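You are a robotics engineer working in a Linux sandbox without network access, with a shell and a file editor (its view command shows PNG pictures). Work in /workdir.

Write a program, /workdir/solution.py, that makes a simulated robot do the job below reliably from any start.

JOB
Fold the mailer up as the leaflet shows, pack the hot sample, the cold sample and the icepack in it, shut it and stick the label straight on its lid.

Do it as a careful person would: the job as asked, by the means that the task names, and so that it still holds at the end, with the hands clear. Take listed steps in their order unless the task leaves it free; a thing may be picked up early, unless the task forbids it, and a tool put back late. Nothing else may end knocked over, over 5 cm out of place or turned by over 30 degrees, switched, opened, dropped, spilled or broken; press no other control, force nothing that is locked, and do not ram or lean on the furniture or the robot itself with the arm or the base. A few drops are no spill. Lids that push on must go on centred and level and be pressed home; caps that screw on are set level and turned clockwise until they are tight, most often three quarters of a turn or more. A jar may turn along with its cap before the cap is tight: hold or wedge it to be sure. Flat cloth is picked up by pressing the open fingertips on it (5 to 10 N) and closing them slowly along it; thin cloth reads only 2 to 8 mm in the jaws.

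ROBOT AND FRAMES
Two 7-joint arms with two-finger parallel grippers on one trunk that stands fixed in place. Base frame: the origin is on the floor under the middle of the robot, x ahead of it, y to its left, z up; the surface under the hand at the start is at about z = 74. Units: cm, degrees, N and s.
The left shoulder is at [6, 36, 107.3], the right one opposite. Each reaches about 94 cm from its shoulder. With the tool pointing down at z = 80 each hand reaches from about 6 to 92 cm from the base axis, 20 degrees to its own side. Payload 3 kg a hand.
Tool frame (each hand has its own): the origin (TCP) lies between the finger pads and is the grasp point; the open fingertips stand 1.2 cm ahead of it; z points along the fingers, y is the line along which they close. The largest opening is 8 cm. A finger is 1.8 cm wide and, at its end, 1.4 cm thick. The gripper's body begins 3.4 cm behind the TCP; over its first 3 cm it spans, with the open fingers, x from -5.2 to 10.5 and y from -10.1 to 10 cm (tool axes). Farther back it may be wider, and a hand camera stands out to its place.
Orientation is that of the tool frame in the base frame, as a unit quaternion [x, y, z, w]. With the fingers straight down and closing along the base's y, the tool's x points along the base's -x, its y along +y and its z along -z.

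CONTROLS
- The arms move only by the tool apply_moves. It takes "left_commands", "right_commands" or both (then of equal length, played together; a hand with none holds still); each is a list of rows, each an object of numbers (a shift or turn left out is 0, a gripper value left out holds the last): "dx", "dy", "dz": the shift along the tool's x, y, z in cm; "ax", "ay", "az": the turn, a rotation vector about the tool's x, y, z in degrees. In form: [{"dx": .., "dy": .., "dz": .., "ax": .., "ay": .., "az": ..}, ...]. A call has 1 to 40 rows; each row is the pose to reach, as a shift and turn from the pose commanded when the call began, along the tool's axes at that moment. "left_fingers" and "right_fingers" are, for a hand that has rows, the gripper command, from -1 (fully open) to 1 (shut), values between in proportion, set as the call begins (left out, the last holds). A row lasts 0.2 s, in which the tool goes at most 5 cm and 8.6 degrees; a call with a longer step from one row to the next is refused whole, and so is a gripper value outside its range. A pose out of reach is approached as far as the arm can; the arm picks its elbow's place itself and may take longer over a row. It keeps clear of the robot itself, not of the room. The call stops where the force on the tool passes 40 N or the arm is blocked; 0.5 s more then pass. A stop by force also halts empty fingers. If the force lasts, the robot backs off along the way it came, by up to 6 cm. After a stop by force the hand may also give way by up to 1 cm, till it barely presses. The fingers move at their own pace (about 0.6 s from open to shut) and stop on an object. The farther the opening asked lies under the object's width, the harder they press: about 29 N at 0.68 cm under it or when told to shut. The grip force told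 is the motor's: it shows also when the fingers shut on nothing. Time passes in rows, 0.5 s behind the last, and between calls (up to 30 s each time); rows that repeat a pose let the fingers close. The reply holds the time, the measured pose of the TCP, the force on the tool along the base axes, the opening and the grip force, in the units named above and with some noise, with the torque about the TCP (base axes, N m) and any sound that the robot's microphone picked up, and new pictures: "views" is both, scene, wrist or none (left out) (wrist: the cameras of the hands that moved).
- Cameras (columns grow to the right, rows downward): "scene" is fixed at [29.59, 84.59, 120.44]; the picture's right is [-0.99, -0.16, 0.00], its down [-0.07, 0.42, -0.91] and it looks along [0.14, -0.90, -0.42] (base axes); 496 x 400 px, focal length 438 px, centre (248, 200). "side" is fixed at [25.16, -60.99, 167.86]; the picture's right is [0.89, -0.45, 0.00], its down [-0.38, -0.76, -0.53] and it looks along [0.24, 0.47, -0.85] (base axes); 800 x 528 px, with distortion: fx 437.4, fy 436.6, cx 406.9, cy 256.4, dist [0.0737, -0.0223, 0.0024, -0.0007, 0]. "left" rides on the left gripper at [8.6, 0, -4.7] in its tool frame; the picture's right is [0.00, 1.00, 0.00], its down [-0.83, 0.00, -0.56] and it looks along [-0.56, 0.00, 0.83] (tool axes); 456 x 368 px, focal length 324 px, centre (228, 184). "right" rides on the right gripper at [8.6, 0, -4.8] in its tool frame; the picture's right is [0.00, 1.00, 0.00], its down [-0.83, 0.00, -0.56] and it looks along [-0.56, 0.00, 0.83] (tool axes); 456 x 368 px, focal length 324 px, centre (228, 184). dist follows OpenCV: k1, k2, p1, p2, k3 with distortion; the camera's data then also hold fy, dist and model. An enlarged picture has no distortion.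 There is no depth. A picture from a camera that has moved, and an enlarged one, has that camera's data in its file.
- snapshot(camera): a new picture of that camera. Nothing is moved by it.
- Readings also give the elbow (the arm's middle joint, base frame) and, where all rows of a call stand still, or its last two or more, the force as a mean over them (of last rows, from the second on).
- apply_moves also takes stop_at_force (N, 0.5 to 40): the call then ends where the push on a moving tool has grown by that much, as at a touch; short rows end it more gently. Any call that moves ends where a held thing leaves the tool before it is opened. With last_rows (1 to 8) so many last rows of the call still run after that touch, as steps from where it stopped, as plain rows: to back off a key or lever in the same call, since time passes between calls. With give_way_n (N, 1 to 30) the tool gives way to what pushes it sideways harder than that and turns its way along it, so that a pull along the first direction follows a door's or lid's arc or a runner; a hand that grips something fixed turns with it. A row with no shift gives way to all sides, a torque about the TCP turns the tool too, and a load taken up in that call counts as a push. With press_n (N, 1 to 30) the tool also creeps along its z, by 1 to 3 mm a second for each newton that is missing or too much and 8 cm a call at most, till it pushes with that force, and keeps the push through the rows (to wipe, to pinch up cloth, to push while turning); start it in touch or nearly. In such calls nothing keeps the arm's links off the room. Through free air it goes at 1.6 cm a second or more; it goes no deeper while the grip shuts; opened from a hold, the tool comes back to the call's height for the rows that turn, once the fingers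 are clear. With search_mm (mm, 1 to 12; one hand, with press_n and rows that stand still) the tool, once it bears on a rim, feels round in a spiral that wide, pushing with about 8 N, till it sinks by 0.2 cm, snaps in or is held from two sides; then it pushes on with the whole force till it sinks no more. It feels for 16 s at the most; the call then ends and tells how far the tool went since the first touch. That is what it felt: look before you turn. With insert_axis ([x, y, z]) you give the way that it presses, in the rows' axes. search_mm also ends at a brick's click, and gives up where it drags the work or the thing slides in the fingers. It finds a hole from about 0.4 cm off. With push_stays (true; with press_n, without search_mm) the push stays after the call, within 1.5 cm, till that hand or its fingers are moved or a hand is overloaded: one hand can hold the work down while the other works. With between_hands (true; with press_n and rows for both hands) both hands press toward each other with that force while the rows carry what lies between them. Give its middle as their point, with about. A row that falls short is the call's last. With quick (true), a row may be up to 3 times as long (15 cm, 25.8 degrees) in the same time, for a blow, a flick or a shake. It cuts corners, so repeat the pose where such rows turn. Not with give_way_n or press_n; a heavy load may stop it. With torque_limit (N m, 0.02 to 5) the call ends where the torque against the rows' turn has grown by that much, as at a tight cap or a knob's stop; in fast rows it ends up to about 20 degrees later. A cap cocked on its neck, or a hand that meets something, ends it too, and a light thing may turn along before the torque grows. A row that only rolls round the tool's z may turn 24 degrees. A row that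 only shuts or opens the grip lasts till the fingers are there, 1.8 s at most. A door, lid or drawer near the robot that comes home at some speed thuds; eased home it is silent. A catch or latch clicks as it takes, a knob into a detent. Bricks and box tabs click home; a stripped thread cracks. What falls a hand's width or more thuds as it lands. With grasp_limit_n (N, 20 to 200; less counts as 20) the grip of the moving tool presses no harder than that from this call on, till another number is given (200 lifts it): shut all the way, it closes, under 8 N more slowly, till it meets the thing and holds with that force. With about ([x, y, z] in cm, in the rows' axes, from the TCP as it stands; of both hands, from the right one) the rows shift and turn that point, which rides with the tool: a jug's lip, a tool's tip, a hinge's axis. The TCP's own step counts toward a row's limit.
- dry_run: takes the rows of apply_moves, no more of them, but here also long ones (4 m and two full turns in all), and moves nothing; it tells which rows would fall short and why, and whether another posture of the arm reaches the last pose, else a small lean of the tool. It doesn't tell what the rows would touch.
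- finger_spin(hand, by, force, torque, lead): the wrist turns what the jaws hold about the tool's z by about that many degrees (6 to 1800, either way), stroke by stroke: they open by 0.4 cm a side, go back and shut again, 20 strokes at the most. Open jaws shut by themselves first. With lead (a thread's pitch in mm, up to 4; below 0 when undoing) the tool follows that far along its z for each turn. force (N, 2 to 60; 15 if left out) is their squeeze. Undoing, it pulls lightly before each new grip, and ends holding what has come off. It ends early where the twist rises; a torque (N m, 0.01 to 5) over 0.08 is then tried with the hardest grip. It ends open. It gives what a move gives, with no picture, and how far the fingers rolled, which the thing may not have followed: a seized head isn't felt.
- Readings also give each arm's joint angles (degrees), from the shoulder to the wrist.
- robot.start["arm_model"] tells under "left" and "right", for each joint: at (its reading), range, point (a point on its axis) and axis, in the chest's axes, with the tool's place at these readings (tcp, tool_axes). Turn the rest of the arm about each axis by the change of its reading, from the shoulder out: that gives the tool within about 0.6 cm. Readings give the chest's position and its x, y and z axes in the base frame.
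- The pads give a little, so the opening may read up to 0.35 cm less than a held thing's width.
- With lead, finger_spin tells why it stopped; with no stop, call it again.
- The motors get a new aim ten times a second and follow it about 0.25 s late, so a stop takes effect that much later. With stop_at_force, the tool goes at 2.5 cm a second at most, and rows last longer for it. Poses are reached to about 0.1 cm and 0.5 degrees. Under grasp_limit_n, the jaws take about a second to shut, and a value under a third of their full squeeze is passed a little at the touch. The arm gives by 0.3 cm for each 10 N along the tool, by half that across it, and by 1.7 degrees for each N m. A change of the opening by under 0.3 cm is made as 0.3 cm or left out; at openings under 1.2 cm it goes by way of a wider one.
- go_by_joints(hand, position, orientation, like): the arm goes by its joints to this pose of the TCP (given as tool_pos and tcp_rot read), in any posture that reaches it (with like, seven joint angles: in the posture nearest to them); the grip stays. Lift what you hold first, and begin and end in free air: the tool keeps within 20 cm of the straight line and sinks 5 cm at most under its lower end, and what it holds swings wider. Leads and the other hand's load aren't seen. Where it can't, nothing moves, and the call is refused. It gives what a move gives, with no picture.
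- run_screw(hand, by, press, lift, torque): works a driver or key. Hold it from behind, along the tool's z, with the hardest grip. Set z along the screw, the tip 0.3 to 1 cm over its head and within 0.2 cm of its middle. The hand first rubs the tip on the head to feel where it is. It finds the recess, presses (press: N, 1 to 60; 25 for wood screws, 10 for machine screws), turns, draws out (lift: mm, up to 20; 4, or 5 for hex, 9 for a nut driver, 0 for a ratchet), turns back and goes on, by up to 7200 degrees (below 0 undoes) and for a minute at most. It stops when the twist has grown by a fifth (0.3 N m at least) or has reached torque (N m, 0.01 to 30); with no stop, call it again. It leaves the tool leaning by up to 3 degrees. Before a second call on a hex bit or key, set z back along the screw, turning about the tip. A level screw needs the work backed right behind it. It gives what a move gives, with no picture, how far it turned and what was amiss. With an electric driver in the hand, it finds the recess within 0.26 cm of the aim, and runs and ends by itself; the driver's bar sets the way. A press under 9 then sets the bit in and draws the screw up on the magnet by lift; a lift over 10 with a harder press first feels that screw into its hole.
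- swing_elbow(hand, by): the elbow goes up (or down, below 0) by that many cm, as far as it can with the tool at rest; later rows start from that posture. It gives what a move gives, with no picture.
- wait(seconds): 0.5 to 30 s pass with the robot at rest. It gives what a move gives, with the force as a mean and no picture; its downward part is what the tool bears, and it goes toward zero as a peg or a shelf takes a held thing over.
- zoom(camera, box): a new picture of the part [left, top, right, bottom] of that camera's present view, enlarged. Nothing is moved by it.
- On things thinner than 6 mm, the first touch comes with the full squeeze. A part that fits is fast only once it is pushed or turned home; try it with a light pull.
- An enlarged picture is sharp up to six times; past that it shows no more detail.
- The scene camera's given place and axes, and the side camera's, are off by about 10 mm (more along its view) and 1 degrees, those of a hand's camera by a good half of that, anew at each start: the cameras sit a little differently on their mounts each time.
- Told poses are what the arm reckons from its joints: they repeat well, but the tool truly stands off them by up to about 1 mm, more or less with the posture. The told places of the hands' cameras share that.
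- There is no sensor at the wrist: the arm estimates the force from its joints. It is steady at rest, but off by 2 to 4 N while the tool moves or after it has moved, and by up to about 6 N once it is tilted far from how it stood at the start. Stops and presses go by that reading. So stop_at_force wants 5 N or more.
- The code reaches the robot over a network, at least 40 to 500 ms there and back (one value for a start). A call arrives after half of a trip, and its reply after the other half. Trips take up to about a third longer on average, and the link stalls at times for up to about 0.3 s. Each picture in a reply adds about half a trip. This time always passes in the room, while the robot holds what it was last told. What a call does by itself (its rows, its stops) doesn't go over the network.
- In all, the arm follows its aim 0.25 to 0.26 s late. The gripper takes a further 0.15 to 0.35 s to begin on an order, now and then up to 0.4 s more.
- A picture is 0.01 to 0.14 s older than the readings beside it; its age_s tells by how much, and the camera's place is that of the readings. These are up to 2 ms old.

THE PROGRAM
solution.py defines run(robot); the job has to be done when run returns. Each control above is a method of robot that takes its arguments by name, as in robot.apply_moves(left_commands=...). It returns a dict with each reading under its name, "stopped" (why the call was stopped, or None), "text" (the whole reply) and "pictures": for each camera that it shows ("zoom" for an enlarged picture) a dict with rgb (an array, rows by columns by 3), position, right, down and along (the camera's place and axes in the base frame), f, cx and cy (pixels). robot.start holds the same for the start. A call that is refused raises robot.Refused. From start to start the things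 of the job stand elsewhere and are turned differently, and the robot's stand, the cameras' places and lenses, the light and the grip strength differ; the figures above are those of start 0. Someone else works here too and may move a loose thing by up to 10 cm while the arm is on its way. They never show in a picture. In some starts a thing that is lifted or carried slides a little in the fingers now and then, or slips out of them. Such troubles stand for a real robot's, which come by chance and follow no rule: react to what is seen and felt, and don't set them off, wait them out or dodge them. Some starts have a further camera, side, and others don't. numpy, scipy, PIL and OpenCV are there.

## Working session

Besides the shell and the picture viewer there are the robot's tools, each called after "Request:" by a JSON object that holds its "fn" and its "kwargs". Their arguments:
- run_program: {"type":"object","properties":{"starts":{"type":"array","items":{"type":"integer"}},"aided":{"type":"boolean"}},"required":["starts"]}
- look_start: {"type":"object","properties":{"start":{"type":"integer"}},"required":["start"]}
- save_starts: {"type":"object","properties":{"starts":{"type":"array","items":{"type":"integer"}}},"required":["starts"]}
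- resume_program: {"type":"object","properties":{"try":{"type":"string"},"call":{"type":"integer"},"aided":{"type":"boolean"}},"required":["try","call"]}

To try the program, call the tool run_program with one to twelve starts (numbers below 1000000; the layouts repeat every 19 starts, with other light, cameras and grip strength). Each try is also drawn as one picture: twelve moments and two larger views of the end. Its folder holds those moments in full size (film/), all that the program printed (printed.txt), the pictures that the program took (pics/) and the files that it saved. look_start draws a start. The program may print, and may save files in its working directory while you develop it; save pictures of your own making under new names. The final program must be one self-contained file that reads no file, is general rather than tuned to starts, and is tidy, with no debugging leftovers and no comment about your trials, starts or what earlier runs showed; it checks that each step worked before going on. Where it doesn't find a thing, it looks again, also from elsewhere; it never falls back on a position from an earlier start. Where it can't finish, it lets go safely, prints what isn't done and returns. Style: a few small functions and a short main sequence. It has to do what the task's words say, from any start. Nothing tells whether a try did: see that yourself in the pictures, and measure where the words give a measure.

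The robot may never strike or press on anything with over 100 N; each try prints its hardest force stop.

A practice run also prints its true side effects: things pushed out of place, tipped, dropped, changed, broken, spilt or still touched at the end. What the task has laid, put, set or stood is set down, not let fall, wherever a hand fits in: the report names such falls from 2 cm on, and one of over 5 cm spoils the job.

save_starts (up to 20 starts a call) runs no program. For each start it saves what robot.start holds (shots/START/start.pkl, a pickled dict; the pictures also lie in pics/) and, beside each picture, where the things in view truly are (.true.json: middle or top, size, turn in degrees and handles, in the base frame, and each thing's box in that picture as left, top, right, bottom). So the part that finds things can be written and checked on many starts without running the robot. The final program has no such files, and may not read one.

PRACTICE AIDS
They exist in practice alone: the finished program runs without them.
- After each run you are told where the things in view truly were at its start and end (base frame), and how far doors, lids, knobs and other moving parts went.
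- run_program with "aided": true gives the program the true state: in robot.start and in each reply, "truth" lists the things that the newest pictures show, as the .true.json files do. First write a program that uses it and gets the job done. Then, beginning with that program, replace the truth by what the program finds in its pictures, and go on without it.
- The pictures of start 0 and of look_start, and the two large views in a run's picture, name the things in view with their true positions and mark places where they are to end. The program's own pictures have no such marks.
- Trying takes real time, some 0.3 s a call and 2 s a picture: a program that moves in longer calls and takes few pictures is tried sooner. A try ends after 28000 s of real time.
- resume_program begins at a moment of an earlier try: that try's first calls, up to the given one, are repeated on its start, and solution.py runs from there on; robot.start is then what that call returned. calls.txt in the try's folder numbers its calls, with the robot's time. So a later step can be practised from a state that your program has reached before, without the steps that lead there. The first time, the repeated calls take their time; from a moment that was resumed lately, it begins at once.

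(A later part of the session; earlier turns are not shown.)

```bash
cd /workdir; ls; wc -l solution.py; cmp solution.py <(cat dev/src_124/*.py) ; ls runs | tail -15; ls dev/src_124
```

```text
__pycache__
dev
dump.py
pics
runs
shots
solution.py
start0
1286 solution.py
121_start41
122_start41
123_start41
124_start57
124_start58
124_start59
124_start60
124_start61
124_start62
124_start63
124_start64
124_start65
124_start66
124_start67
124_start68
p1.py
p2.py
p3.py
p4.py
```

Request:
{"fn": "run_program", "kwargs": {"starts": [69,70,71,72,73,74,75]}}

```text
start 69: the program ran to its end; ended at 491 s after 249 calls; force stops 0; side effects: none; picture: runs/125_start69/film.png
truly, at the start (base frame, cm): mailer middle [52.4, -16.1, 74.1], turned -83.0 degrees; hot sample middle [49.0, 26.9, 75.2], turned -117.0 degrees; mailer inside top [52.8, -16.0, 74.3], turned -83.0 degrees; cold sample middle [55.9, 23.8, 75.2], turned -114.0 degrees; icepack middle [62.7, 20.6, 75.2], turned -111.0 degrees; label middle [58.8, -52.1, 81.5], turned -65.0 degrees; sample tray middle [55.9, 23.8, 74.4], turned -114.0 degrees; mailer left inner wall middle [50.1, 4.2, 74.1], turned to 0.0 degrees (shut 90.0, open 0.0); mailer left back ear middle [59.9, -2.5, 74.1], turned to 0.0 degrees (shut 90.0, open 0.0); mailer left wall top middle [50.5, 0.8, 74.1], turned to 0.0 degrees (shut 90.0, open 0.0); mailer left lid wing middle [69.0, -2.6, 74.1], turned to 0.0 degrees (shut 90.0, open 0.0); mailer left outer wall middle [50.9, -2.7, 74.1], turned to -0.0 degrees (shut 90.0, open 0.0); mailer right back ear middle [62.7, -27.6, 74.1], turned to 0.0 degrees (shut 90.0, open 0.0); mailer right outer wall middle [54.0, -29.5, 74.1], turned to -0.0 degrees (shut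 90.0, open 0.0); mailer right wall top middle [54.4, -33.0, 74.1], turned to 0.0 degrees (shut 90.0, open 0.0); mailer right inner wall middle [54.8, -36.4, 74.1], turned to 0.0 degrees (shut 90.0, open 0.0)
truly, at the end (base frame, cm): mailer middle [46.3, -3.8, 74.1], turned -87.0 degrees; hot sample middle [46.9, -8.9, 75.1], turned 4.0 degrees; mailer inside top [46.7, -3.8, 74.3], turned -87.0 degrees; cold sample middle [46.8, -3.9, 75.1], turned 3.0 degrees; icepack middle [46.1, 1.3, 75.1], turned 3.0 degrees; label middle [46.4, -5.5, 80.4], turned -88.0 degrees; mailer lid middle [46.3, -3.8, 80.2], turned to 91.1 degrees (shut 90.0, open 0.0); mailer front wall middle [40.4, -4.1, 77.3], turned to 89.2 degrees (shut 90.0, open 0.0); mailer tuck flap middle [40.7, -4.1, 77.2], turned to 88.5 degrees (shut 90.0, open 0.0); mailer right wall top middle [46.8, -13.8, 80.5], turned to 84.0 degrees (shut 90.0, open 0.0); mailer right lid wing middle [46.7, -12.5, 77.9], turned to 103.2 degrees (shut 90.0, open 0.0); mailer right front ear middle [43.4, -14.0, 77.2], turned to 89.5 degrees (shut 90.0, open 0.0); mailer right inner wall middle [46.7, -13.5, 77.4], turned to 95.3 degrees (shut 90.0, open 0.0); mailer right outer wall middle [46.8, -14.2, 77.3], turned to 89.6 degrees (shut 90.0, open 0.0); mailer back wall middle [52.1, -3.6, 77.3], turned to 91.2 degrees (shut 90.0, open 0.0); mailer left wall top middle [45.8, 6.2, 80.5], turned to 83.3 degrees (shut 90.0, open 0.0)
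truly, parts that move: mailer left inner wall turns from 90 (shut) to 0 (open) degrees: 0 at the start, -0.3 to 103.4 on the way, 96.2 at the end; mailer left back ear turns from 90 (shut) to 0 (open) degrees: 0 at the start, 0 to 160.9 on the way, 89.5 at the end; mailer left wall top turns from 90 (shut) to 0 (open) degrees: 0 at the start, -0.5 to 99.3 on the way, 83.3 at the end; mailer left lid wing turns from 90 (shut) to 0 (open) degrees: 0 at the start, -0.9 to 172 on the way, 101.2 at the end; mailer left outer wall turns from 90 (shut) to 0 (open) degrees: -0 at the start, -3.2 to 90.4 on the way, 89.6 at the end; mailer right back ear turns from 90 (shut) to 0 (open) degrees: 0 at the start, 0 to 154.3 on the way, 89.5 at the end; mailer right outer wall turns from 90 (shut) to 0 (open) degrees: -0 at the start, -0.8 to 90.4 on the way, 89.6 at the end; mailer right wall top turns from 90 (shut) to 0 (open) degrees: 0 at the start, 0 to 99.5 on the way, 84 at the end
Could not stick the label on: out of reach, approached as far as the arm can: row 1 (row 1: joint 5, 6 at its end (1 is at the shoulder); short by 3.8 cm and 3.0 degrees). Not done: stick the label on, press the label on.

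start 70: the program ran to its end; ended at 489 s after 252 calls; force stops 0; side effects: none; picture: runs/125_start70/film.png
truly, at the start (base frame, cm): mailer middle [52.7, -5.1, 74.1], turned -69.0 degrees; hot sample middle [59.3, 24.1, 75.2], turned 35.0 degrees; mailer inside top [53.1, -5.0, 74.3], turned -69.0 degrees; cold sample middle [54.7, 30.0, 75.2], turned 38.0 degrees; icepack middle [50.1, 35.9, 75.2], turned 41.0 degrees; label middle [62.8, -41.4, 81.5], turned -98.0 degrees; sample tray middle [54.7, 30.0, 74.4], turned 38.0 degrees; mailer right outer wall middle [57.5, -17.8, 74.1], turned to -0.0 degrees (shut 90.0, open 0.0); mailer right wall top middle [58.7, -21.0, 74.1], turned to 0.0 degrees (shut 90.0, open 0.0); mailer right front ear middle [48.9, -20.1, 74.1], turned to -0.0 degrees (shut 90.0, open 0.0); mailer right inner wall middle [60.0, -24.2, 74.1], turned to 0.0 degrees (shut 90.0, open 0.0); mailer right back ear middle [65.5, -13.8, 74.1], turned to 0.0 degrees (shut 90.0, open 0.0); mailer front wall middle [44.3, -8.4, 74.1], turned to 0.0 degrees (shut 90.0, open 0.0); mailer left inner wall middle [45.4, 13.9, 74.1], turned to 0.0 degrees (shut 90.0, open 0.0); mailer back wall middle [61.2, -1.9, 74.1], turned to -0.0 degrees (shut 90.0, open 0.0); mailer left wall top middle [46.6, 10.7, 74.1], turned to 0.0 degrees (shut 90.0, open 0.0)
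truly, at the end (base frame, cm): mailer middle [45.5, -1.7, 74.1], turned -91.0 degrees; hot sample middle [45.6, -6.9, 75.1], turned 179.0 degrees; mailer inside top [45.9, -1.7, 74.3], turned -91.0 degrees; cold sample middle [45.7, -1.8, 75.1], turned 177.0 degrees; icepack middle [45.5, 3.6, 75.1], turned 178.0 degrees; label middle [45.3, -3.8, 80.4], turned -91.0 degrees; mailer right wall top middle [45.3, -11.7, 80.5], turned to 87.7 degrees (shut 90.0, open 0.0); mailer left wall top middle [45.6, 8.3, 80.4], turned to 90.8 degrees (shut 90.0, open 0.0); mailer right outer wall middle [45.3, -12.1, 77.3], turned to 89.6 degrees (shut 90.0, open 0.0); mailer left outer wall middle [45.6, 8.6, 77.3], turned to 89.6 degrees (shut 90.0, open 0.0); mailer right lid wing middle [45.4, -10.4, 77.9], turned to 103.1 degrees (shut 90.0, open 0.0); mailer left lid wing middle [45.7, 7.0, 77.9], turned to 101.0 degrees (shut 90.0, open 0.0); mailer right inner wall middle [45.3, -11.4, 77.4], turned to 91.6 degrees (shut 90.0, open 0.0); mailer right front ear middle [42.0, -11.7, 77.2], turned to 89.5 degrees (shut 90.0, open 0.0); mailer left front ear middle [42.3, 8.3, 77.2], turned to 89.5 degrees (shut 90.0, open 0.0); mailer left inner wall middle [45.6, 7.9, 77.3], turned to 88.5 degrees (shut 90.0, open 0.0)
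truly, parts that move: mailer right outer wall turns from 90 (shut) to 0 (open) degrees: -0 at the start, -1.1 to 90.4 on the way, 89.6 at the end; mailer right wall top turns from 90 (shut) to 0 (open) degrees: 0 at the start, 0 to 99.1 on the way, 87.7 at the end; mailer right front ear turns from 90 (shut) to 0 (open) degrees: -0 at the start, -0 to 158.8 on the way, 89.5 at the end; mailer right inner wall turns from 90 (shut) to 0 (open) degrees: 0 at the start, 0 to 104.7 on the way, 91.6 at the end; mailer right back ear turns from 90 (shut) to 0 (open) degrees: 0 at the start, 0 to 155.3 on the way, 89.5 at the end; mailer front wall turns from 90 (shut) to 0 (open) degrees: 0 at the start, 0 to 92.3 on the way, 89.3 at the end; mailer left inner wall turns from 90 (shut) to 0 (open) degrees: 0 at the start, 0 to 101.8 on the way, 88.5 at the end; mailer back wall turns from 90 (shut) to 0 (open) degrees: -0 at the start, -0 to 137.8 on the way, 90.8 at the end

start 71: the program ran to its end; ended at 532 s after 253 calls; force stops 0; side effects: none; picture: runs/125_start71/film.png
truly, at the start (base frame, cm): mailer middle [40.0, -7.4, 74.1], turned -104.0 degrees; hot sample middle [43.0, 31.6, 75.2], turned -134.0 degrees; mailer inside top [40.4, -7.5, 74.3], turned -104.0 degrees; cold sample middle [48.6, 26.7, 75.2], turned -131.0 degrees; icepack middle [54.3, 21.8, 75.2], turned -128.0 degrees; label middle [53.4, -43.9, 81.5], turned -106.0 degrees; sample tray middle [48.6, 26.7, 74.4], turned -131.0 degrees; mailer right lid wing middle [54.5, -23.1, 74.1], turned to 0.0 degrees (shut 90.0, open 0.0); mailer left inner wall middle [45.1, 12.3, 74.1], turned to 0.0 degrees (shut 90.0, open 0.0); mailer lid middle [57.4, -11.9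, 74.1], turned to -0.0 degrees (shut 90.0, open 0.0); mailer tuck flap middle [65.6, -14.0, 74.1], turned to -0.0 degrees (shut 90.0, open 0.0); sample box leaflet middle [82.6, -12.0, 87.3], turned -93.0 degrees; mailer left wall top middle [44.2, 9.0, 74.1], turned to 0.0 degrees (shut 90.0, open 0.0); mailer right back ear middle [45.5, -21.9, 74.1], turned to 0.0 degrees (shut 90.0, open 0.0); mailer left outer wall middle [43.3, 5.6, 74.1], turned to -0.0 degrees (shut 90.0, open 0.0); mailer back wall middle [48.8, -9.7, 74.1], turned to -0.0 degrees (shut 90.0, open 0.0)
truly, at the end (base frame, cm): mailer middle [46.3, -5.5, 74.1], turned -90.0 degrees; hot sample middle [46.1, -10.6, 75.1], turned 1.0 degrees; mailer inside top [46.7, -5.5, 74.3], turned -90.0 degrees; cold sample middle [46.1, -5.6, 75.1], turned 0.0 degrees; icepack middle [46.2, -0.3, 75.1], turned -1.0 degrees; label middle [45.8, -7.4, 80.4], turned -91.0 degrees; mailer left wall top middle [46.3, 4.5, 80.5], turned to 85.0 degrees (shut 90.0, open 0.0); mailer right wall top middle [46.2, -15.5, 80.5], turned to 84.0 degrees (shut 90.0, open 0.0); mailer left outer wall middle [46.3, 4.9, 77.3], turned to 89.6 degrees (shut 90.0, open 0.0); mailer right outer wall middle [46.2, -15.8, 77.3], turned to 89.6 degrees (shut 90.0, open 0.0); mailer left lid wing middle [46.4, 3.3, 77.9], turned to 100.7 degrees (shut 90.0, open 0.0); mailer left front ear middle [43.0, 4.6, 77.2], turned to 89.5 degrees (shut 90.0, open 0.0); mailer left inner wall middle [46.3, 4.2, 77.4], turned to 94.3 degrees (shut 90.0, open 0.0); mailer right front ear middle [42.9, -15.5, 77.2], turned to 89.5 degrees (shut 90.0, open 0.0); mailer right lid wing middle [46.3, -14.2, 77.9], turned to 103.2 degrees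 (shut 90.0, open 0.0); mailer right inner wall middle [46.2, -15.1, 77.4], turned to 95.3 degrees (shut 90.0, open 0.0)
truly, parts that move: mailer right lid wing turns from 90 (shut) to 0 (open) degrees: 0 at the start, -0.7 to 172 on the way, 103.2 at the end; mailer left inner wall turns from 90 (shut) to 0 (open) degrees: 0 at the start, 0 to 105 on the way, 94.3 at the end; mailer lid turns from 90 (shut) to 0 (open) degrees: -0 at the start, -40 to 91.5 on the way, 91.4 at the end; mailer tuck flap turns from 90 (shut) to 0 (open) degrees: -0 at the start, -0.5 to 118.2 on the way, 88.2 at the end; mailer left wall top turns from 90 (shut) to 0 (open) degrees: 0 at the start, 0 to 99.3 on the way, 85 at the end; mailer right back ear turns from 90 (shut) to 0 (open) degrees: 0 at the start, 0 to 157.1 on the way, 89.5 at the end; mailer left outer wall turns from 90 (shut) to 0 (open) degrees: -0 at the start, -3.4 to 90.4 on the way, 89.6 at the end; mailer back wall turns from 90 (shut) to 0 (open) degrees: -0 at the start, -0 to 138.1 on the way, 90.9 at the end

start 72: the program ran to its end; ended at 522 s after 266 calls; force stops 1, the hardest at 40 N; side effects: none; picture: runs/125_start72/film.png
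truly, at the start (base frame, cm): mailer middle [43.7, 0.5, 74.1], turned -111.0 degrees; hot sample middle [45.9, 49.1, 75.2], turned -140.0 degrees; mailer inside top [44.1, 0.3, 74.3], turned -111.0 degrees; cold sample middle [51.0, 43.6, 75.2], turned -137.0 degrees; icepack middle [56.2, 38.2, 75.2], turned -134.0 degrees; label middle [54.4, -31.8, 81.5], turned -115.0 degrees; sample tray middle [51.0, 43.6, 74.4], turned -137.0 degrees; mailer lid middle [60.4, -6.0, 74.1], turned to -0.0 degrees (shut 90.0, open 0.0); mailer left lid wing middle [64.6, 4.8, 74.1], turned to 0.0 degrees (shut 90.0, open 0.0); mailer tuck flap middle [68.4, -9.0, 74.1], turned to -0.0 degrees (shut 90.0, open 0.0); mailer left inner wall middle [51.0, 19.5, 74.1], turned to 0.0 degrees (shut 90.0, open 0.0); sample box leaflet middle [87.0, 4.5, 87.3], turned -86.0 degrees; mailer back wall middle [52.1, -2.8, 74.1], turned to -0.0 degrees (shut 90.0, open 0.0); mailer left back ear middle [56.5, 9.1, 74.1], turned to 0.0 degrees (shut 90.0, open 0.0); mailer left wall top middle [49.8, 16.3, 74.1], turned to 0.0 degrees (shut 90.0, open 0.0); mailer right lid wing middle [56.4, -16.7, 74.1], turned to 0.0 degrees (shut 90.0, open 0.0)
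truly, at the end (base frame, cm): mailer middle [45.9, 0.8, 74.1], turned -90.0 degrees; hot sample middle [45.8, -4.3, 75.1], turned 1.0 degrees; mailer inside top [46.3, 0.8, 74.3], turned -90.0 degrees; cold sample middle [45.8, 1.1, 75.1], turned 0.0 degrees; icepack middle [45.4, 6.0, 75.1], turned 0.0 degrees; label middle [45.6, -1.1, 80.4], turned -90.0 degrees; mailer left wall top middle [45.9, 10.8, 80.4], turned to 91.6 degrees (shut 90.0, open 0.0); mailer right wall top middle [45.8, -9.2, 80.5], turned to 85.7 degrees (shut 90.0, open 0.0); mailer left outer wall middle [45.9, 11.2, 77.3], turned to 89.6 degrees (shut 90.0, open 0.0); mailer left lid wing middle [46.0, 9.6, 77.9], turned to 100.7 degrees (shut 90.0, open 0.0); mailer left front ear middle [42.6, 10.8, 77.2], turned to 89.5 degrees (shut 90.0, open 0.0); mailer right outer wall middle [45.8, -9.5, 77.3], turned to 89.6 degrees (shut 90.0, open 0.0); mailer left inner wall middle [45.9, 10.4, 77.3], turned to 87.7 degrees (shut 90.0, open 0.0); mailer right lid wing middle [45.9, -7.9, 77.9], turned to 103.1 degrees (shut 90.0, open 0.0); mailer right front ear middle [42.5, -9.2, 77.2], turned to 89.5 degrees (shut 90.0, open 0.0); mailer right inner wall middle [45.8, -8.8, 77.4], turned to 93.7 degrees (shut 90.0, open 0.0)
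truly, parts that move: mailer lid turns from 90 (shut) to 0 (open) degrees: -0 at the start, -40.3 to 91.5 on the way, 91.3 at the end; mailer left lid wing turns from 90 (shut) to 0 (open) degrees: 0 at the start, -1 to 172 on the way, 100.7 at the end; mailer tuck flap turns from 90 (shut) to 0 (open) degrees: -0 at the start, -0.5 to 118.8 on the way, 88.3 at the end; mailer left inner wall turns from 90 (shut) to 0 (open) degrees: 0 at the start, 0 to 103.9 on the way, 87.7 at the end; mailer back wall turns from 90 (shut) to 0 (open) degrees: -0 at the start, -0 to 138.2 on the way, 91 at the end; mailer left back ear turns from 90 (shut) to 0 (open) degrees: 0 at the start, -0.2 to 158.4 on the way, 89.5 at the end; mailer left wall top turns from 90 (shut) to 0 (open) degrees: 0 at the start, 0 to 99.2 on the way, 91.6 at the end; mailer right lid wing turns from 90 (shut) to 0 (open) degrees: 0 at the start, -1 to 172 on the way, 103.1 at the end

start 73: the program ran to its end; ended at 471 s after 254 calls; force stops 0; side effects: none; picture: runs/125_start73/film.png
truly, at the start (base frame, cm): mailer middle [38.5, -7.3, 74.1], turned -89.0 degrees; hot sample middle [56.6, 29.8, 75.2], turned 12.0 degrees; mailer inside top [38.9, -7.3, 74.3], turned -89.0 degrees; cold sample middle [54.7, 37.1, 75.2], turned 15.0 degrees; icepack middle [52.7, 44.3, 75.2], turned 18.0 degrees; label middle [46.2, -41.2, 81.5], turned -115.0 degrees; sample box leaflet middle [80.9, -15.8, 87.3], turned -105.0 degrees; sample tray middle [54.7, 37.1, 74.4], turned 15.0 degrees; mailer tuck flap middle [65.0, -6.6, 74.1], turned to -0.0 degrees (shut 90.0, open 0.0); mailer right lid wing middle [56.8, -18.4, 74.1], turned to 0.0 degrees (shut 90.0,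 open 0.0); mailer lid middle [56.4, -6.9, 74.1], turned to -0.0 degrees (shut 90.0, open 0.0); mailer left inner wall middle [38.0, 13.1, 74.1], turned to 0.0 degrees (shut 90.0, open 0.0); mailer left lid wing middle [56.2, 4.7, 74.1], turned to 0.0 degrees (shut 90.0, open 0.0); mailer back wall middle [47.6, -7.1, 74.1], turned to -0.0 degrees (shut 90.0, open 0.0); mailer right back ear middle [47.7, -19.7, 74.1], turned to 0.0 degrees (shut 90.0, open 0.0); mailer left back ear middle [47.1, 5.5, 74.1], turned to 0.0 degrees (shut 90.0, open 0.0)
truly, at the end (base frame, cm): mailer middle [46.9, 0.1, 74.1], turned -92.0 degrees; hot sample middle [46.1, -5.3, 75.1], turned -3.0 degrees; mailer inside top [47.3, 0.1, 74.3], turned -92.0 degrees; cold sample middle [46.1, 0.0, 75.1], turned -2.0 degrees; icepack middle [46.0, 5.2, 75.1], turned -1.0 degrees; label middle [46.4, -1.9, 80.4], turned -92.0 degrees; mailer right wall top middle [46.5, -9.9, 80.5], turned to 83.6 degrees (shut 90.0, open 0.0); mailer left wall top middle [47.3, 10.2, 80.5], turned to 83.7 degrees (shut 90.0, open 0.0); mailer right outer wall middle [46.5, -10.2, 77.3], turned to 89.6 degrees (shut 90.0, open 0.0); mailer left outer wall middle [47.3, 10.5, 77.3], turned to 89.6 degrees (shut 90.0, open 0.0); mailer left front ear middle [43.9, 10.3, 77.2], turned to 89.5 degrees (shut 90.0, open 0.0); mailer left lid wing middle [47.3, 8.9, 77.9], turned to 100.5 degrees (shut 90.0, open 0.0); mailer right lid wing middle [46.6, -8.5, 77.9], turned to 103.2 degrees (shut 90.0, open 0.0); mailer right inner wall middle [46.5, -9.5, 77.4], turned to 95.7 degrees (shut 90.0, open 0.0); mailer left inner wall middle [47.2, 9.8, 77.4], turned to 95.6 degrees (shut 90.0, open 0.0); mailer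 right front ear middle [43.2, -9.7, 77.2], turned to 89.5 degrees (shut 90.0, open 0.0)
truly, parts that move: mailer tuck flap turns from 90 (shut) to 0 (open) degrees: -0 at the start, -0 to 118 on the way, 88.2 at the end; mailer right lid wing turns from 90 (shut) to 0 (open) degrees: 0 at the start, -0.8 to 172 on the way, 103.2 at the end; mailer lid turns from 90 (shut) to 0 (open) degrees: -0 at the start, -39.4 to 91.5 on the way, 91.3 at the end; mailer left inner wall turns from 90 (shut) to 0 (open) degrees: 0 at the start, 0 to 104.5 on the way, 95.6 at the end; mailer left lid wing turns from 90 (shut) to 0 (open) degrees: 0 at the start, -1.1 to 172 on the way, 100.5 at the end; mailer back wall turns from 90 (shut) to 0 (open) degrees: -0 at the start, -0 to 138.3 on the way, 91 at the end; mailer right back ear turns from 90 (shut) to 0 (open) degrees: 0 at the start, 0 to 155.2 on the way, 89.5 at the end; mailer left back ear turns from 90 (shut) to 0 (open) degrees: 0 at the start, -0.4 to 160 on the way, 89.5 at the end

start 74: the program ran to its end; ended at 508 s after 259 calls; force stops 0; side effects: none; picture: runs/125_start74/film.png
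truly, at the start (base frame, cm): mailer middle [47.1, -7.4, 74.1], turned -76.0 degrees; hot sample middle [48.4, 36.2, 75.2], turned -140.0 degrees; mailer inside top [47.5, -7.3, 74.3], turned -76.0 degrees; cold sample middle [53.5, 30.7, 75.2], turned -137.0 degrees; icepack middle [58.6, 25.2, 75.2], turned -134.0 degrees; label middle [53.2, -39.8, 81.5], turned -81.0 degrees; mailer right back ear middle [58.8, -17.5, 74.1], turned to 0.0 degrees (shut 90.0, open 0.0); mailer right wall top middle [51.2, -23.9, 74.1], turned to 0.0 degrees (shut 90.0, open 0.0); mailer right outer wall middle [50.3, -20.5, 74.1], turned to -0.0 degrees (shut 90.0, open 0.0); mailer right inner wall middle [52.0, -27.2, 74.1], turned to 0.0 degrees (shut 90.0, open 0.0); label feeder middle [56.4, -39.3, 77.7], turned -81.0 degrees; mailer right lid wing middle [67.3, -14.3, 74.1], turned to 0.0 degrees (shut 90.0, open 0.0); mailer right front ear middle [41.5, -21.8, 74.1], turned to -0.0 degrees (shut 90.0, open 0.0); mailer back wall middle [55.9, -5.2, 74.1], turned to -0.0 degrees (shut 90.0, open 0.0); sample tray middle [53.5, 30.7, 74.4], turned -137.0 degrees; mailer lid middle [64.5, -3.1, 74.1], turned to -0.0 degrees (shut 90.0, open 0.0)
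truly, at the end (base frame, cm): mailer middle [45.7, -1.0, 74.1], turned -92.0 degrees; hot sample middle [45.5, -6.5, 75.1], turned -2.0 degrees; mailer inside top [46.1, -1.0, 74.3], turned -92.0 degrees; cold sample middle [45.7, -1.4, 75.1], turned -1.0 degrees; icepack middle [45.7, 3.8, 75.1], turned -3.0 degrees; label middle [45.5, -3.0, 80.4], turned -92.0 degrees; mailer left wall top middle [46.0, 9.0, 80.5], turned to 81.2 degrees (shut 90.0, open 0.0); mailer right wall top middle [45.3, -11.1, 80.5], turned to 83.5 degrees (shut 90.0, open 0.0); mailer left outer wall middle [46.0, 9.3, 77.3], turned to 89.6 degrees (shut 90.0, open 0.0); mailer right outer wall middle [45.3, -11.4, 77.3], turned to 89.6 degrees (shut 90.0, open 0.0); mailer left lid wing middle [46.1, 7.7, 77.9], turned to 100.7 degrees (shut 90.0, open 0.0); mailer left inner wall middle [46.0, 8.6, 77.5], turned to 98.1 degrees (shut 90.0, open 0.0); mailer left front ear middle [42.7, 9.1, 77.2], turned to 89.5 degrees (shut 90.0, open 0.0); mailer right lid wing middle [45.5, -9.7, 77.9], turned to 103.1 degrees (shut 90.0, open 0.0); mailer right inner wall middle [45.4, -10.7, 77.4], turned to 95.8 degrees (shut 90.0, open 0.0); mailer right front ear middle [42.0, -10.9, 77.2], turned to 89.5 degrees (shut 90.0, open 0.0)
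truly, parts that move: mailer right back ear turns from 90 (shut) to 0 (open) degrees: 0 at the start, 0 to 155.2 on the way, 89.5 at the end; mailer right wall top turns from 90 (shut) to 0 (open) degrees: 0 at the start, 0 to 99.3 on the way, 83.5 at the end; mailer right outer wall turns from 90 (shut) to 0 (open) degrees: -0 at the start, -1.5 to 90.4 on the way, 89.6 at the end; mailer right inner wall turns from 90 (shut) to 0 (open) degrees: 0 at the start, 0 to 103.7 on the way, 95.8 at the end; mailer right lid wing turns from 90 (shut) to 0 (open) degrees: 0 at the start, -0.5 to 172 on the way, 103.1 at the end; mailer right front ear turns from 90 (shut) to 0 (open) degrees: -0 at the start, -0 to 157.6 on the way, 89.5 at the end; mailer back wall turns from 90 (shut) to 0 (open) degrees: -0 at the start, -0 to 138 on the way, 90.8 at the end; mailer lid turns from 90 (shut) to 0 (open) degrees: -0 at the start, -40.3 to 91.5 on the way, 91.5 at the end

start 75: the program ran to its end; ended at 478 s after 260 calls; force stops 0; side effects: none; picture: runs/125_start75/film.png
truly, at the start (base frame, cm): mailer middle [53.5, -0.5, 74.1], turned -52.0 degrees; hot sample middle [67.1, 30.3, 75.2], turned 14.0 degrees; mailer inside top [53.8, -0.3, 74.3], turned -52.0 degrees; cold sample middle [64.9, 37.5, 75.2], turned 17.0 degrees; icepack middle [62.8, 44.7, 75.2], turned 20.0 degrees; label middle [63.4, -36.2, 81.5], turned -113.0 degrees; mailer front wall middle [46.3, -6.1, 74.1], turned to 0.0 degrees (shut 90.0, open 0.0); mailer right front ear middle [54.1, -16.0, 74.1], turned to -0.0 degrees (shut 90.0, open 0.0); mailer right outer wall middle [61.7, -11.2, 74.1], turned to -0.0 degrees (shut 90.0, open 0.0); mailer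 left front ear middle [38.7, 4.0, 74.1], turned to -0.0 degrees (shut 90.0, open 0.0); mailer right wall top middle [63.8, -14.0, 74.1], turned to 0.0 degrees (shut 90.0, open 0.0); mailer back wall middle [60.7, 5.0, 74.1], turned to -0.0 degrees (shut 90.0, open 0.0); mailer left outer wall middle [45.2, 10.1, 74.1], turned to -0.0 degrees (shut 90.0, open 0.0); mailer right inner wall middle [65.9, -16.7, 74.1], turned to 0.0 degrees (shut 90.0, open 0.0); mailer right back ear middle [68.2, -5.1, 74.1], turned to 0.0 degrees (shut 90.0, open 0.0); mailer left wall top middle [43.1, 12.9, 74.1], turned to 0.0 degrees (shut 90.0, open 0.0)
truly, at the end (base frame, cm): mailer middle [45.8, 0.4, 74.1], turned -90.0 degrees; hot sample middle [45.6, -5.0, 75.1], turned 0.0 degrees; mailer inside top [46.2, 0.4, 74.3], turned -90.0 degrees; cold sample middle [45.6, 0.7, 75.1], turned 0.0 degrees; icepack middle [45.4, 5.5, 75.1], turned 0.0 degrees; label middle [45.4, -1.7, 80.4], turned -90.0 degrees; mailer left wall top middle [45.9, 10.4, 80.5], turned to 80.5 degrees (shut 90.0, open 0.0); mailer right wall top middle [45.8, -9.6, 80.5], turned to 81.5 degrees (shut 90.0, open 0.0); mailer left outer wall middle [45.9, 10.7, 77.3], turned to 89.6 degrees (shut 90.0, open 0.0); mailer left lid wing middle [45.9, 9.2, 77.9], turned to 100.8 degrees (shut 90.0, open 0.0); mailer left inner wall middle [45.9, 10.0, 77.5], turned to 98.8 degrees (shut 90.0, open 0.0); mailer right outer wall middle [45.8, -10.0, 77.3], turned to 89.6 degrees (shut 90.0, open 0.0); mailer left front ear middle [42.6, 10.4, 77.2], turned to 89.5 degrees (shut 90.0, open 0.0); mailer right lid wing middle [45.9, -8.3, 77.9], turned to 103.2 degrees (shut 90.0, open 0.0); mailer right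 inner wall middle [45.8, -9.2, 77.5], turned to 97.7 degrees (shut 90.0, open 0.0); mailer left back ear middle [49.1, 10.4, 77.1], turned to 89.5 degrees (shut 90.0, open 0.0)
truly, parts that move: mailer front wall turns from 90 (shut) to 0 (open) degrees: 0 at the start, 0 to 92.3 on the way, 89.3 at the end; mailer right front ear turns from 90 (shut) to 0 (open) degrees: -0 at the start, -0 to 158.2 on the way, 89.5 at the end; mailer right outer wall turns from 90 (shut) to 0 (open) degrees: -0 at the start, -1 to 90.4 on the way, 89.6 at the end; mailer left front ear turns from 90 (shut) to 0 (open) degrees: -0 at the start, -0 to 169.6 on the way, 89.5 at the end; mailer right wall top turns from 90 (shut) to 0 (open) degrees: 0 at the start, 0 to 99.3 on the way, 81.5 at the end; mailer back wall turns from 90 (shut) to 0 (open) degrees: -0 at the start, -0 to 137.9 on the way, 91 at the end; mailer left outer wall turns from 90 (shut) to 0 (open) degrees: -0 at the start, -3.1 to 90.5 on the way, 89.6 at the end; mailer right inner wall turns from 90 (shut) to 0 (open) degrees: 0 at the start, 0 to 110 on the way, 97.7 at the end
```

```bash
cd /workdir; cat runs/125_start69/printed.txt; tail -25 runs/125_start69/calls.txt | cut -c1-260; ls runs/125_start69
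```

```text
Could not stick the label on: out of reach, approached as far as the arm can: row 1 (row 1: joint 5, 6 at its end (1 is at the shoulder); short by 3.8 cm and 3.0 degrees). Not done: stick the label on, press the label on.
225 448.6 s apply_moves
226 451.7 s apply_moves
227 453.3 s apply_moves
228 453.4 s snapshot
229 455.0 s apply_moves
230 462.4 s apply_moves
231 462.5 s snapshot
232 465.9 s apply_moves
233 471.5 s apply_moves
234 472.7 s apply_moves
235 474.2 s apply_moves
236 475.5 s apply_moves
237 476.9 s apply_moves
238 478.4 s apply_moves
239 479.1 s apply_moves
240 479.9 s apply_moves
241 480.7 s apply_moves
242 481.4 s apply_moves
243 482.9 s apply_moves
244 484.4 s apply_moves
245 485.9 s apply_moves
246 486.7 s apply_moves
247 487.5 s apply_moves
248 489.9 s apply_moves
249 491.4 s apply_moves
calls.txt
film
film.png
pics
printed.txt
solution.py
```

View /workdir/runs/125_start69/film.png

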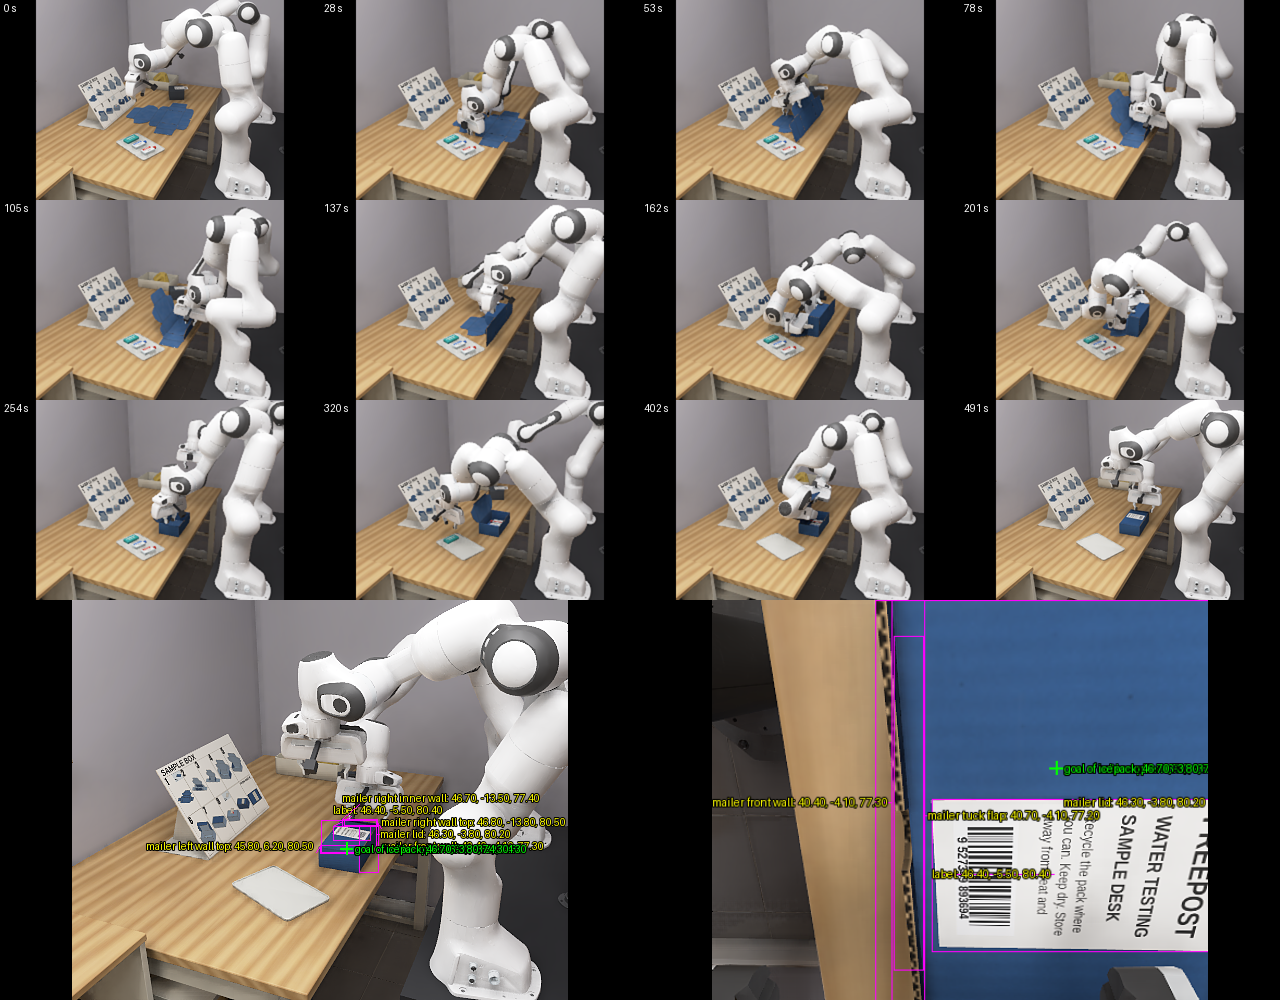

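```bash
cd /workdir; cat dev/src/p1.py; cat dev/mk2.sh
```

```text
"""Fold the mailer, pack the two samples and the icepack, shut it and stick the label on its lid.

Lengths are in cm, angles in degrees. A side is +1 (left) or -1 (right), for the hands and for the mailer's halves.
The mailer's frame lies under the middle of its floor: u points from the front wall to the lid, v to the left, w up.
"""
import re
from contextlib import suppress

import cv2
import numpy as np
from scipy.ndimage import distance_transform_edt, gaussian_filter, map_coordinates
from scipy.optimize import least_squares
from scipy.spatial.transform import Rotation

LEFT, RIGHT = 1, -1
HAND = {LEFT: "left", RIGHT: "right"}
X, Y, UP = np.eye(3)
SHOULDER = {LEFT: np.array([6, 36, 107.3]), RIGHT: np.array([6, -36, 107.3])}
TABLE = 74.0
ATTEMPTS, TRIES = 6, 4  # How often a whole step is begun, and how often a stroke within it is made.

# The mailer: card thickness, height of the creases in it, half sizes of the floor, height of the walls.
CARD, CREASE, FRONT, FLANK, WALL = 0.28, 0.14, 5.9, 10.3, 6.3
LID, LID_TOP = 11.5, 6.5

# The gripper: how far the tips stand ahead of the tool point, and a finger's half width and thickness.
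TIP, FINGER_X, FINGER_Y = 1.2, 0.875, 1.4
SHUT, GRASP, OPEN = 0.0, 6.2, 8.0

# Joint angles with the elbow high: the camera turned to the robot, turned outwards, and reaching in from the side.
PLAIN = [25, -15, 0, 150, 0, 40, 25]
CAMERA_OUT = [24, -10, -8, 149, 0, 42, -73]
SIDEWAYS = [41, 15, -25, 139, 86, 53, 36]


class Trouble(Exception):
    """A step has gone wrong."""


class Missed(Trouble):
    """A step has gone wrong in such a way that it can be begun again."""


# ---------------------------------------------------------------------------------------------------------- geometry

def rotation(axis, angle):
    return Rotation.from_rotvec(np.radians(angle) * np.asarray(axis)).as_matrix()


def ray(angle):
    return np.array([np.cos(np.radians(angle)), np.sin(np.radians(angle))])


def rectangle(u0, u1, v0, v1):
    return np.array([(u0, v0), (u0, v1), (u1, v1), (u1, v0)], float)


def mirrored(half):
    return np.array(half + [(u, -v) for u, v in half[::-1]])


class Frame:
    """A place with three axes u, v, w: that of a thing, a camera or a tool."""

    def __init__(self, origin, axes):
        self.origin, self.axes = np.asarray(origin, float), axes
        self.u, self.v, self.w = axes.T
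        self.x, self.y = self.origin[:2]
        self.heading = np.degrees(np.arctan2(self.u[1], self.u[0]))

    def at(self, u, v, w):
        return self.origin + self.axes @ (u, v, w)

    def spread(self, points):
        """Points (u, v) of this frame's plane, in the base frame."""
        return self.origin + points @ self.axes[:, :2].T

    def local(self, point):
        return (point - self.origin) @ self.axes

    def shifted(self, u=0.0, v=0.0, w=0.0):
        return Frame(self.at(u, v, w), self.axes)

    def moved(self, offset):
        return Frame(self.origin + offset, self.axes)

    def turned(self, axis, angle, pivot):
        turn = rotation(axis, angle)
        return Frame(pivot + turn @ (self.origin - pivot), turn @ self.axes)

    def way_to(self, other):
        """The shift and the rotation vector that lead to the other frame, in this frame's axes."""
        return self.local(other.origin), Rotation.from_matrix(self.axes.T @ other.axes).as_rotvec(degrees=True)

    def apart(self, other):
        return [np.linalg.norm(part) for part in self.way_to(other)]

    def towards(self, other, share):
        shift, turn = self.way_to(other)
        return Frame(self.at(*share * shift), self.axes @ rotation(turn, share))

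    def tool(self, side, yaw=0.0, out=0.0, back=0.0):
        """Axes of a tool pointing down, its camera turned outwards by yaw, leaning outwards and back."""
        down = np.column_stack([-self.u, self.v, -self.w])
        return rotation(self.v, -back) @ rotation(self.u, -side * out) @ rotation(self.w, -side * yaw) @ down


def lying(x, y, heading=0.0, z=TABLE):
    return Frame((x, y, z), rotation(UP, heading))


def touching(point, axes, spot=(0, 0, TIP)):
    """The tool pose that brings a spot of the tool to a point."""
    return Frame(point - axes @ spot, axes)


def viewing(side, target, distance, yaw=0.0, tilt=0.0):
    """The tool pose from which its camera looks at a target, tilted from straight down."""
    axes = lying(0, 0).tool(side, yaw) @ rotation(Y, 34 - tilt)
    return touching(np.asarray(target), axes, (8.6 - 0.56 * distance, 0, -4.7 + 0.83 * distance))


# -------------------------------------------------------------------------------------------------------------- arms

class Arms:
    """Moves both hands along tool poses given in the base frame."""

    def __init__(self, robot):
        self.robot, self.reading, self.clicks = robot, robot.start, 0
        self.aim = {side: self.pose(side) for side in HAND}
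        self.mount = {side: np.zeros(6) for side in HAND}
        self.gain = {}

    def pose(self, side):
        turn = Rotation.from_quat(self.reading[HAND[side] + "_tcp_rot"])
        return Frame(self.reading[HAND[side] + "_tool_pos"], turn.as_matrix())

    def opening(self, side):
        return self.reading[HAND[side] + "_opening"]

    def force(self, side):
        return np.linalg.norm(self.reading[HAND[side] + "_wrist_force"])

    def view(self, side):
        picture = self.robot.snapshot(camera=HAND[side])["pictures"][HAND[side]]
        if side not in self.gain:
            self.gain[side] = balance(np.asarray(picture["rgb"], np.float32))
        return View(picture, self.gain[side], self.mount[side])

    def look(self, *sides):
        return [self.view(side) for side in sides]

    def rows(self, paths, step, turn, least):
        """Cut the hands' paths into common rows of at most the given step and turn."""
        rows, last = [], self.aim
        for i in range(max(map(len, paths.values()))):
            goal = {side: path[min(i, len(path) - 1)] for side, path in paths.items()}
            ways = np.array([last[side].apart(goal[side]) for side in goal])
            count = max(least, int(np.ceil((ways / (step, turn)).max())))
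            rows += [{side: last[side].towards(goal[side], (k + 1) / count) for side in goal} for k in range(count)]
            last = goal
        return rows

    def send(self, rows, grips, **options):
        """Play the rows; returns why they were cut short, if they were."""
        orders = {HAND[side] + "_fingers": 1 - width / 4 for side, width in grips.items()}
        for side in rows[0]:
            ways = [np.concatenate(self.aim[side].way_to(row[side])).tolist() for row in rows]
            orders[HAND[side] + "_commands"] = [dict(zip(("dx", "dy", "dz", "ax", "ay", "az"), way)) for way in ways]
        return self.note(self.robot.apply_moves(**orders, **options), rows[-1])

    def note(self, reading, aims):
        self.reading = reading
        self.clicks += "".join(re.findall("heard.*", reading["text"])).count("click")
        cut = reading["stopped"] or "".join(re.findall("out of reach.*", reading["text"]))
        self.aim.update({side: self.pose(side) for side in (HAND if reading["stopped"] else aims)} if cut else aims)
        return cut

    def move(self, paths, grips=None, step=4.8, turn=8.3, rows=1, slip=None):
        """Lead hands along their paths together. If a thing leaves the fingers, raise slip, or without one go on.

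        After a stop by force that was only a jolt, the hands creep up to that place again and go on, twice at most.
        """
        plan, jolts = self.rows(paths, step, turn, rows), 0
        while plan:
            resting = dict(self.aim)
            cut = self.send(plan[:40], {side: float(width) for side, width in (grips or {}).items()})
            done = int(re.search(r"row (\d+)|$", cut)[1] or 0)
            if not cut:
                plan = plan[40:]
            elif "held thing" in cut and slip:
                raise slip("it slipped from the fingers")
            elif "held thing" in cut:
                plan = self.rejoin(plan[done:] or plan[-1:], resting)
            elif re.search(r"short by [0-2]\.\d+ cm and \d\.", cut):
                plan = plan[done:] and self.rejoin(plan[done:], resting)
            elif "force" in cut and jolts < 2 and max(map(self.force, HAND)) < 15:
                plan, jolts = self.rejoin(plan[max(done - 1, 0):] or plan[-1:], resting, 0.08), jolts + 1
            else:
                raise Trouble(cut)

    def rejoin(self, rows, resting, step=4.8):
        """The rows that are left after a stop, with a hand that has none going back to where it rested."""
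        first, *others = [resting | row for row in rows]
        return self.rows({side: [first[side]] for side in HAND}, step, 8.3, 1) + others

    def go(self, side, *poses, grip=None, **options):
        self.move({side: poses}, None if grip is None else {side: grip}, **options)

    def both(self, path, grip=None, **options):
        grips = None if grip is None else dict.fromkeys(HAND, grip)
        self.move({side: path(side) for side in HAND}, grips, **options)

    def grip(self, width, *sides):
        self.move({side: [self.aim[side]] for side in sides}, dict.fromkeys(sides, width), rows=4)

    def pinch(self, *sides, failure=Trouble):
        """Shut the fingers and make sure that card is between them, be it a little aslant."""
        self.grip(SHUT, *sides)
        if not all(0.15 < self.opening(side) < 1.1 for side in sides):
            raise failure("the fingers did not get hold of the card")

    def feel(self, side, pose):
        """Go slowly towards a pose; tells whether the hand met something on the way."""
        return self.send(self.rows({side: [pose]}, 0.6, 8.3, 1)[:40], {}, stop_at_force=9)

    def regroup(self, side, pose, posture):
        """Go to a pose in free air, if possible in a posture that leaves the joints room for what follows."""
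        try:
            reading = self.robot.go_by_joints(hand=HAND[side], position=pose.origin.tolist(), like=posture,
                                              orientation=Rotation.from_matrix(pose.axes).as_quat().tolist())
        except self.robot.Refused:
            return self.go(side, pose)
        cut = self.note(reading, {side: pose})
        if cut:
            raise Trouble(cut)

    def withdraw(self):
        """Set down what the left hand may be carrying, let go of everything and lift both hands clear."""
        if self.opening(LEFT) > 3 and self.reading["left_gripper_force"] > 10:
            self.feel(LEFT, self.aim[LEFT].moved((TABLE + 2.3 - self.aim[LEFT].origin[2]) * UP))
        for side in HAND:
            back = self.aim[side].shifted(w=-3)
            way_out = [self.aim[side]] * 4 + [back, back.moved(max(0, TABLE + 14 - back.origin[2]) * UP)]
            self.send(self.rows({side: way_out}, 3, 8, 1), {side: min(self.opening(side) + 1.5, OPEN)})
            self.aim[side] = self.pose(side)


#!/bin/bash
# mk2.sh [h] [extra...]: build solution.py, with the harness if the first argument is h
cd /workdir; cat dev/src/p1.py dev/src/p2.py dev/src/p3.py dev/src/p4.py > dev/sol.py
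if [ "$1" = h ]; then shift; cat dev/sol.py dev/harness.py "$@" > solution.py; else cp dev/sol.py solution.py; fi
python3 -m py_compile solution.py
```

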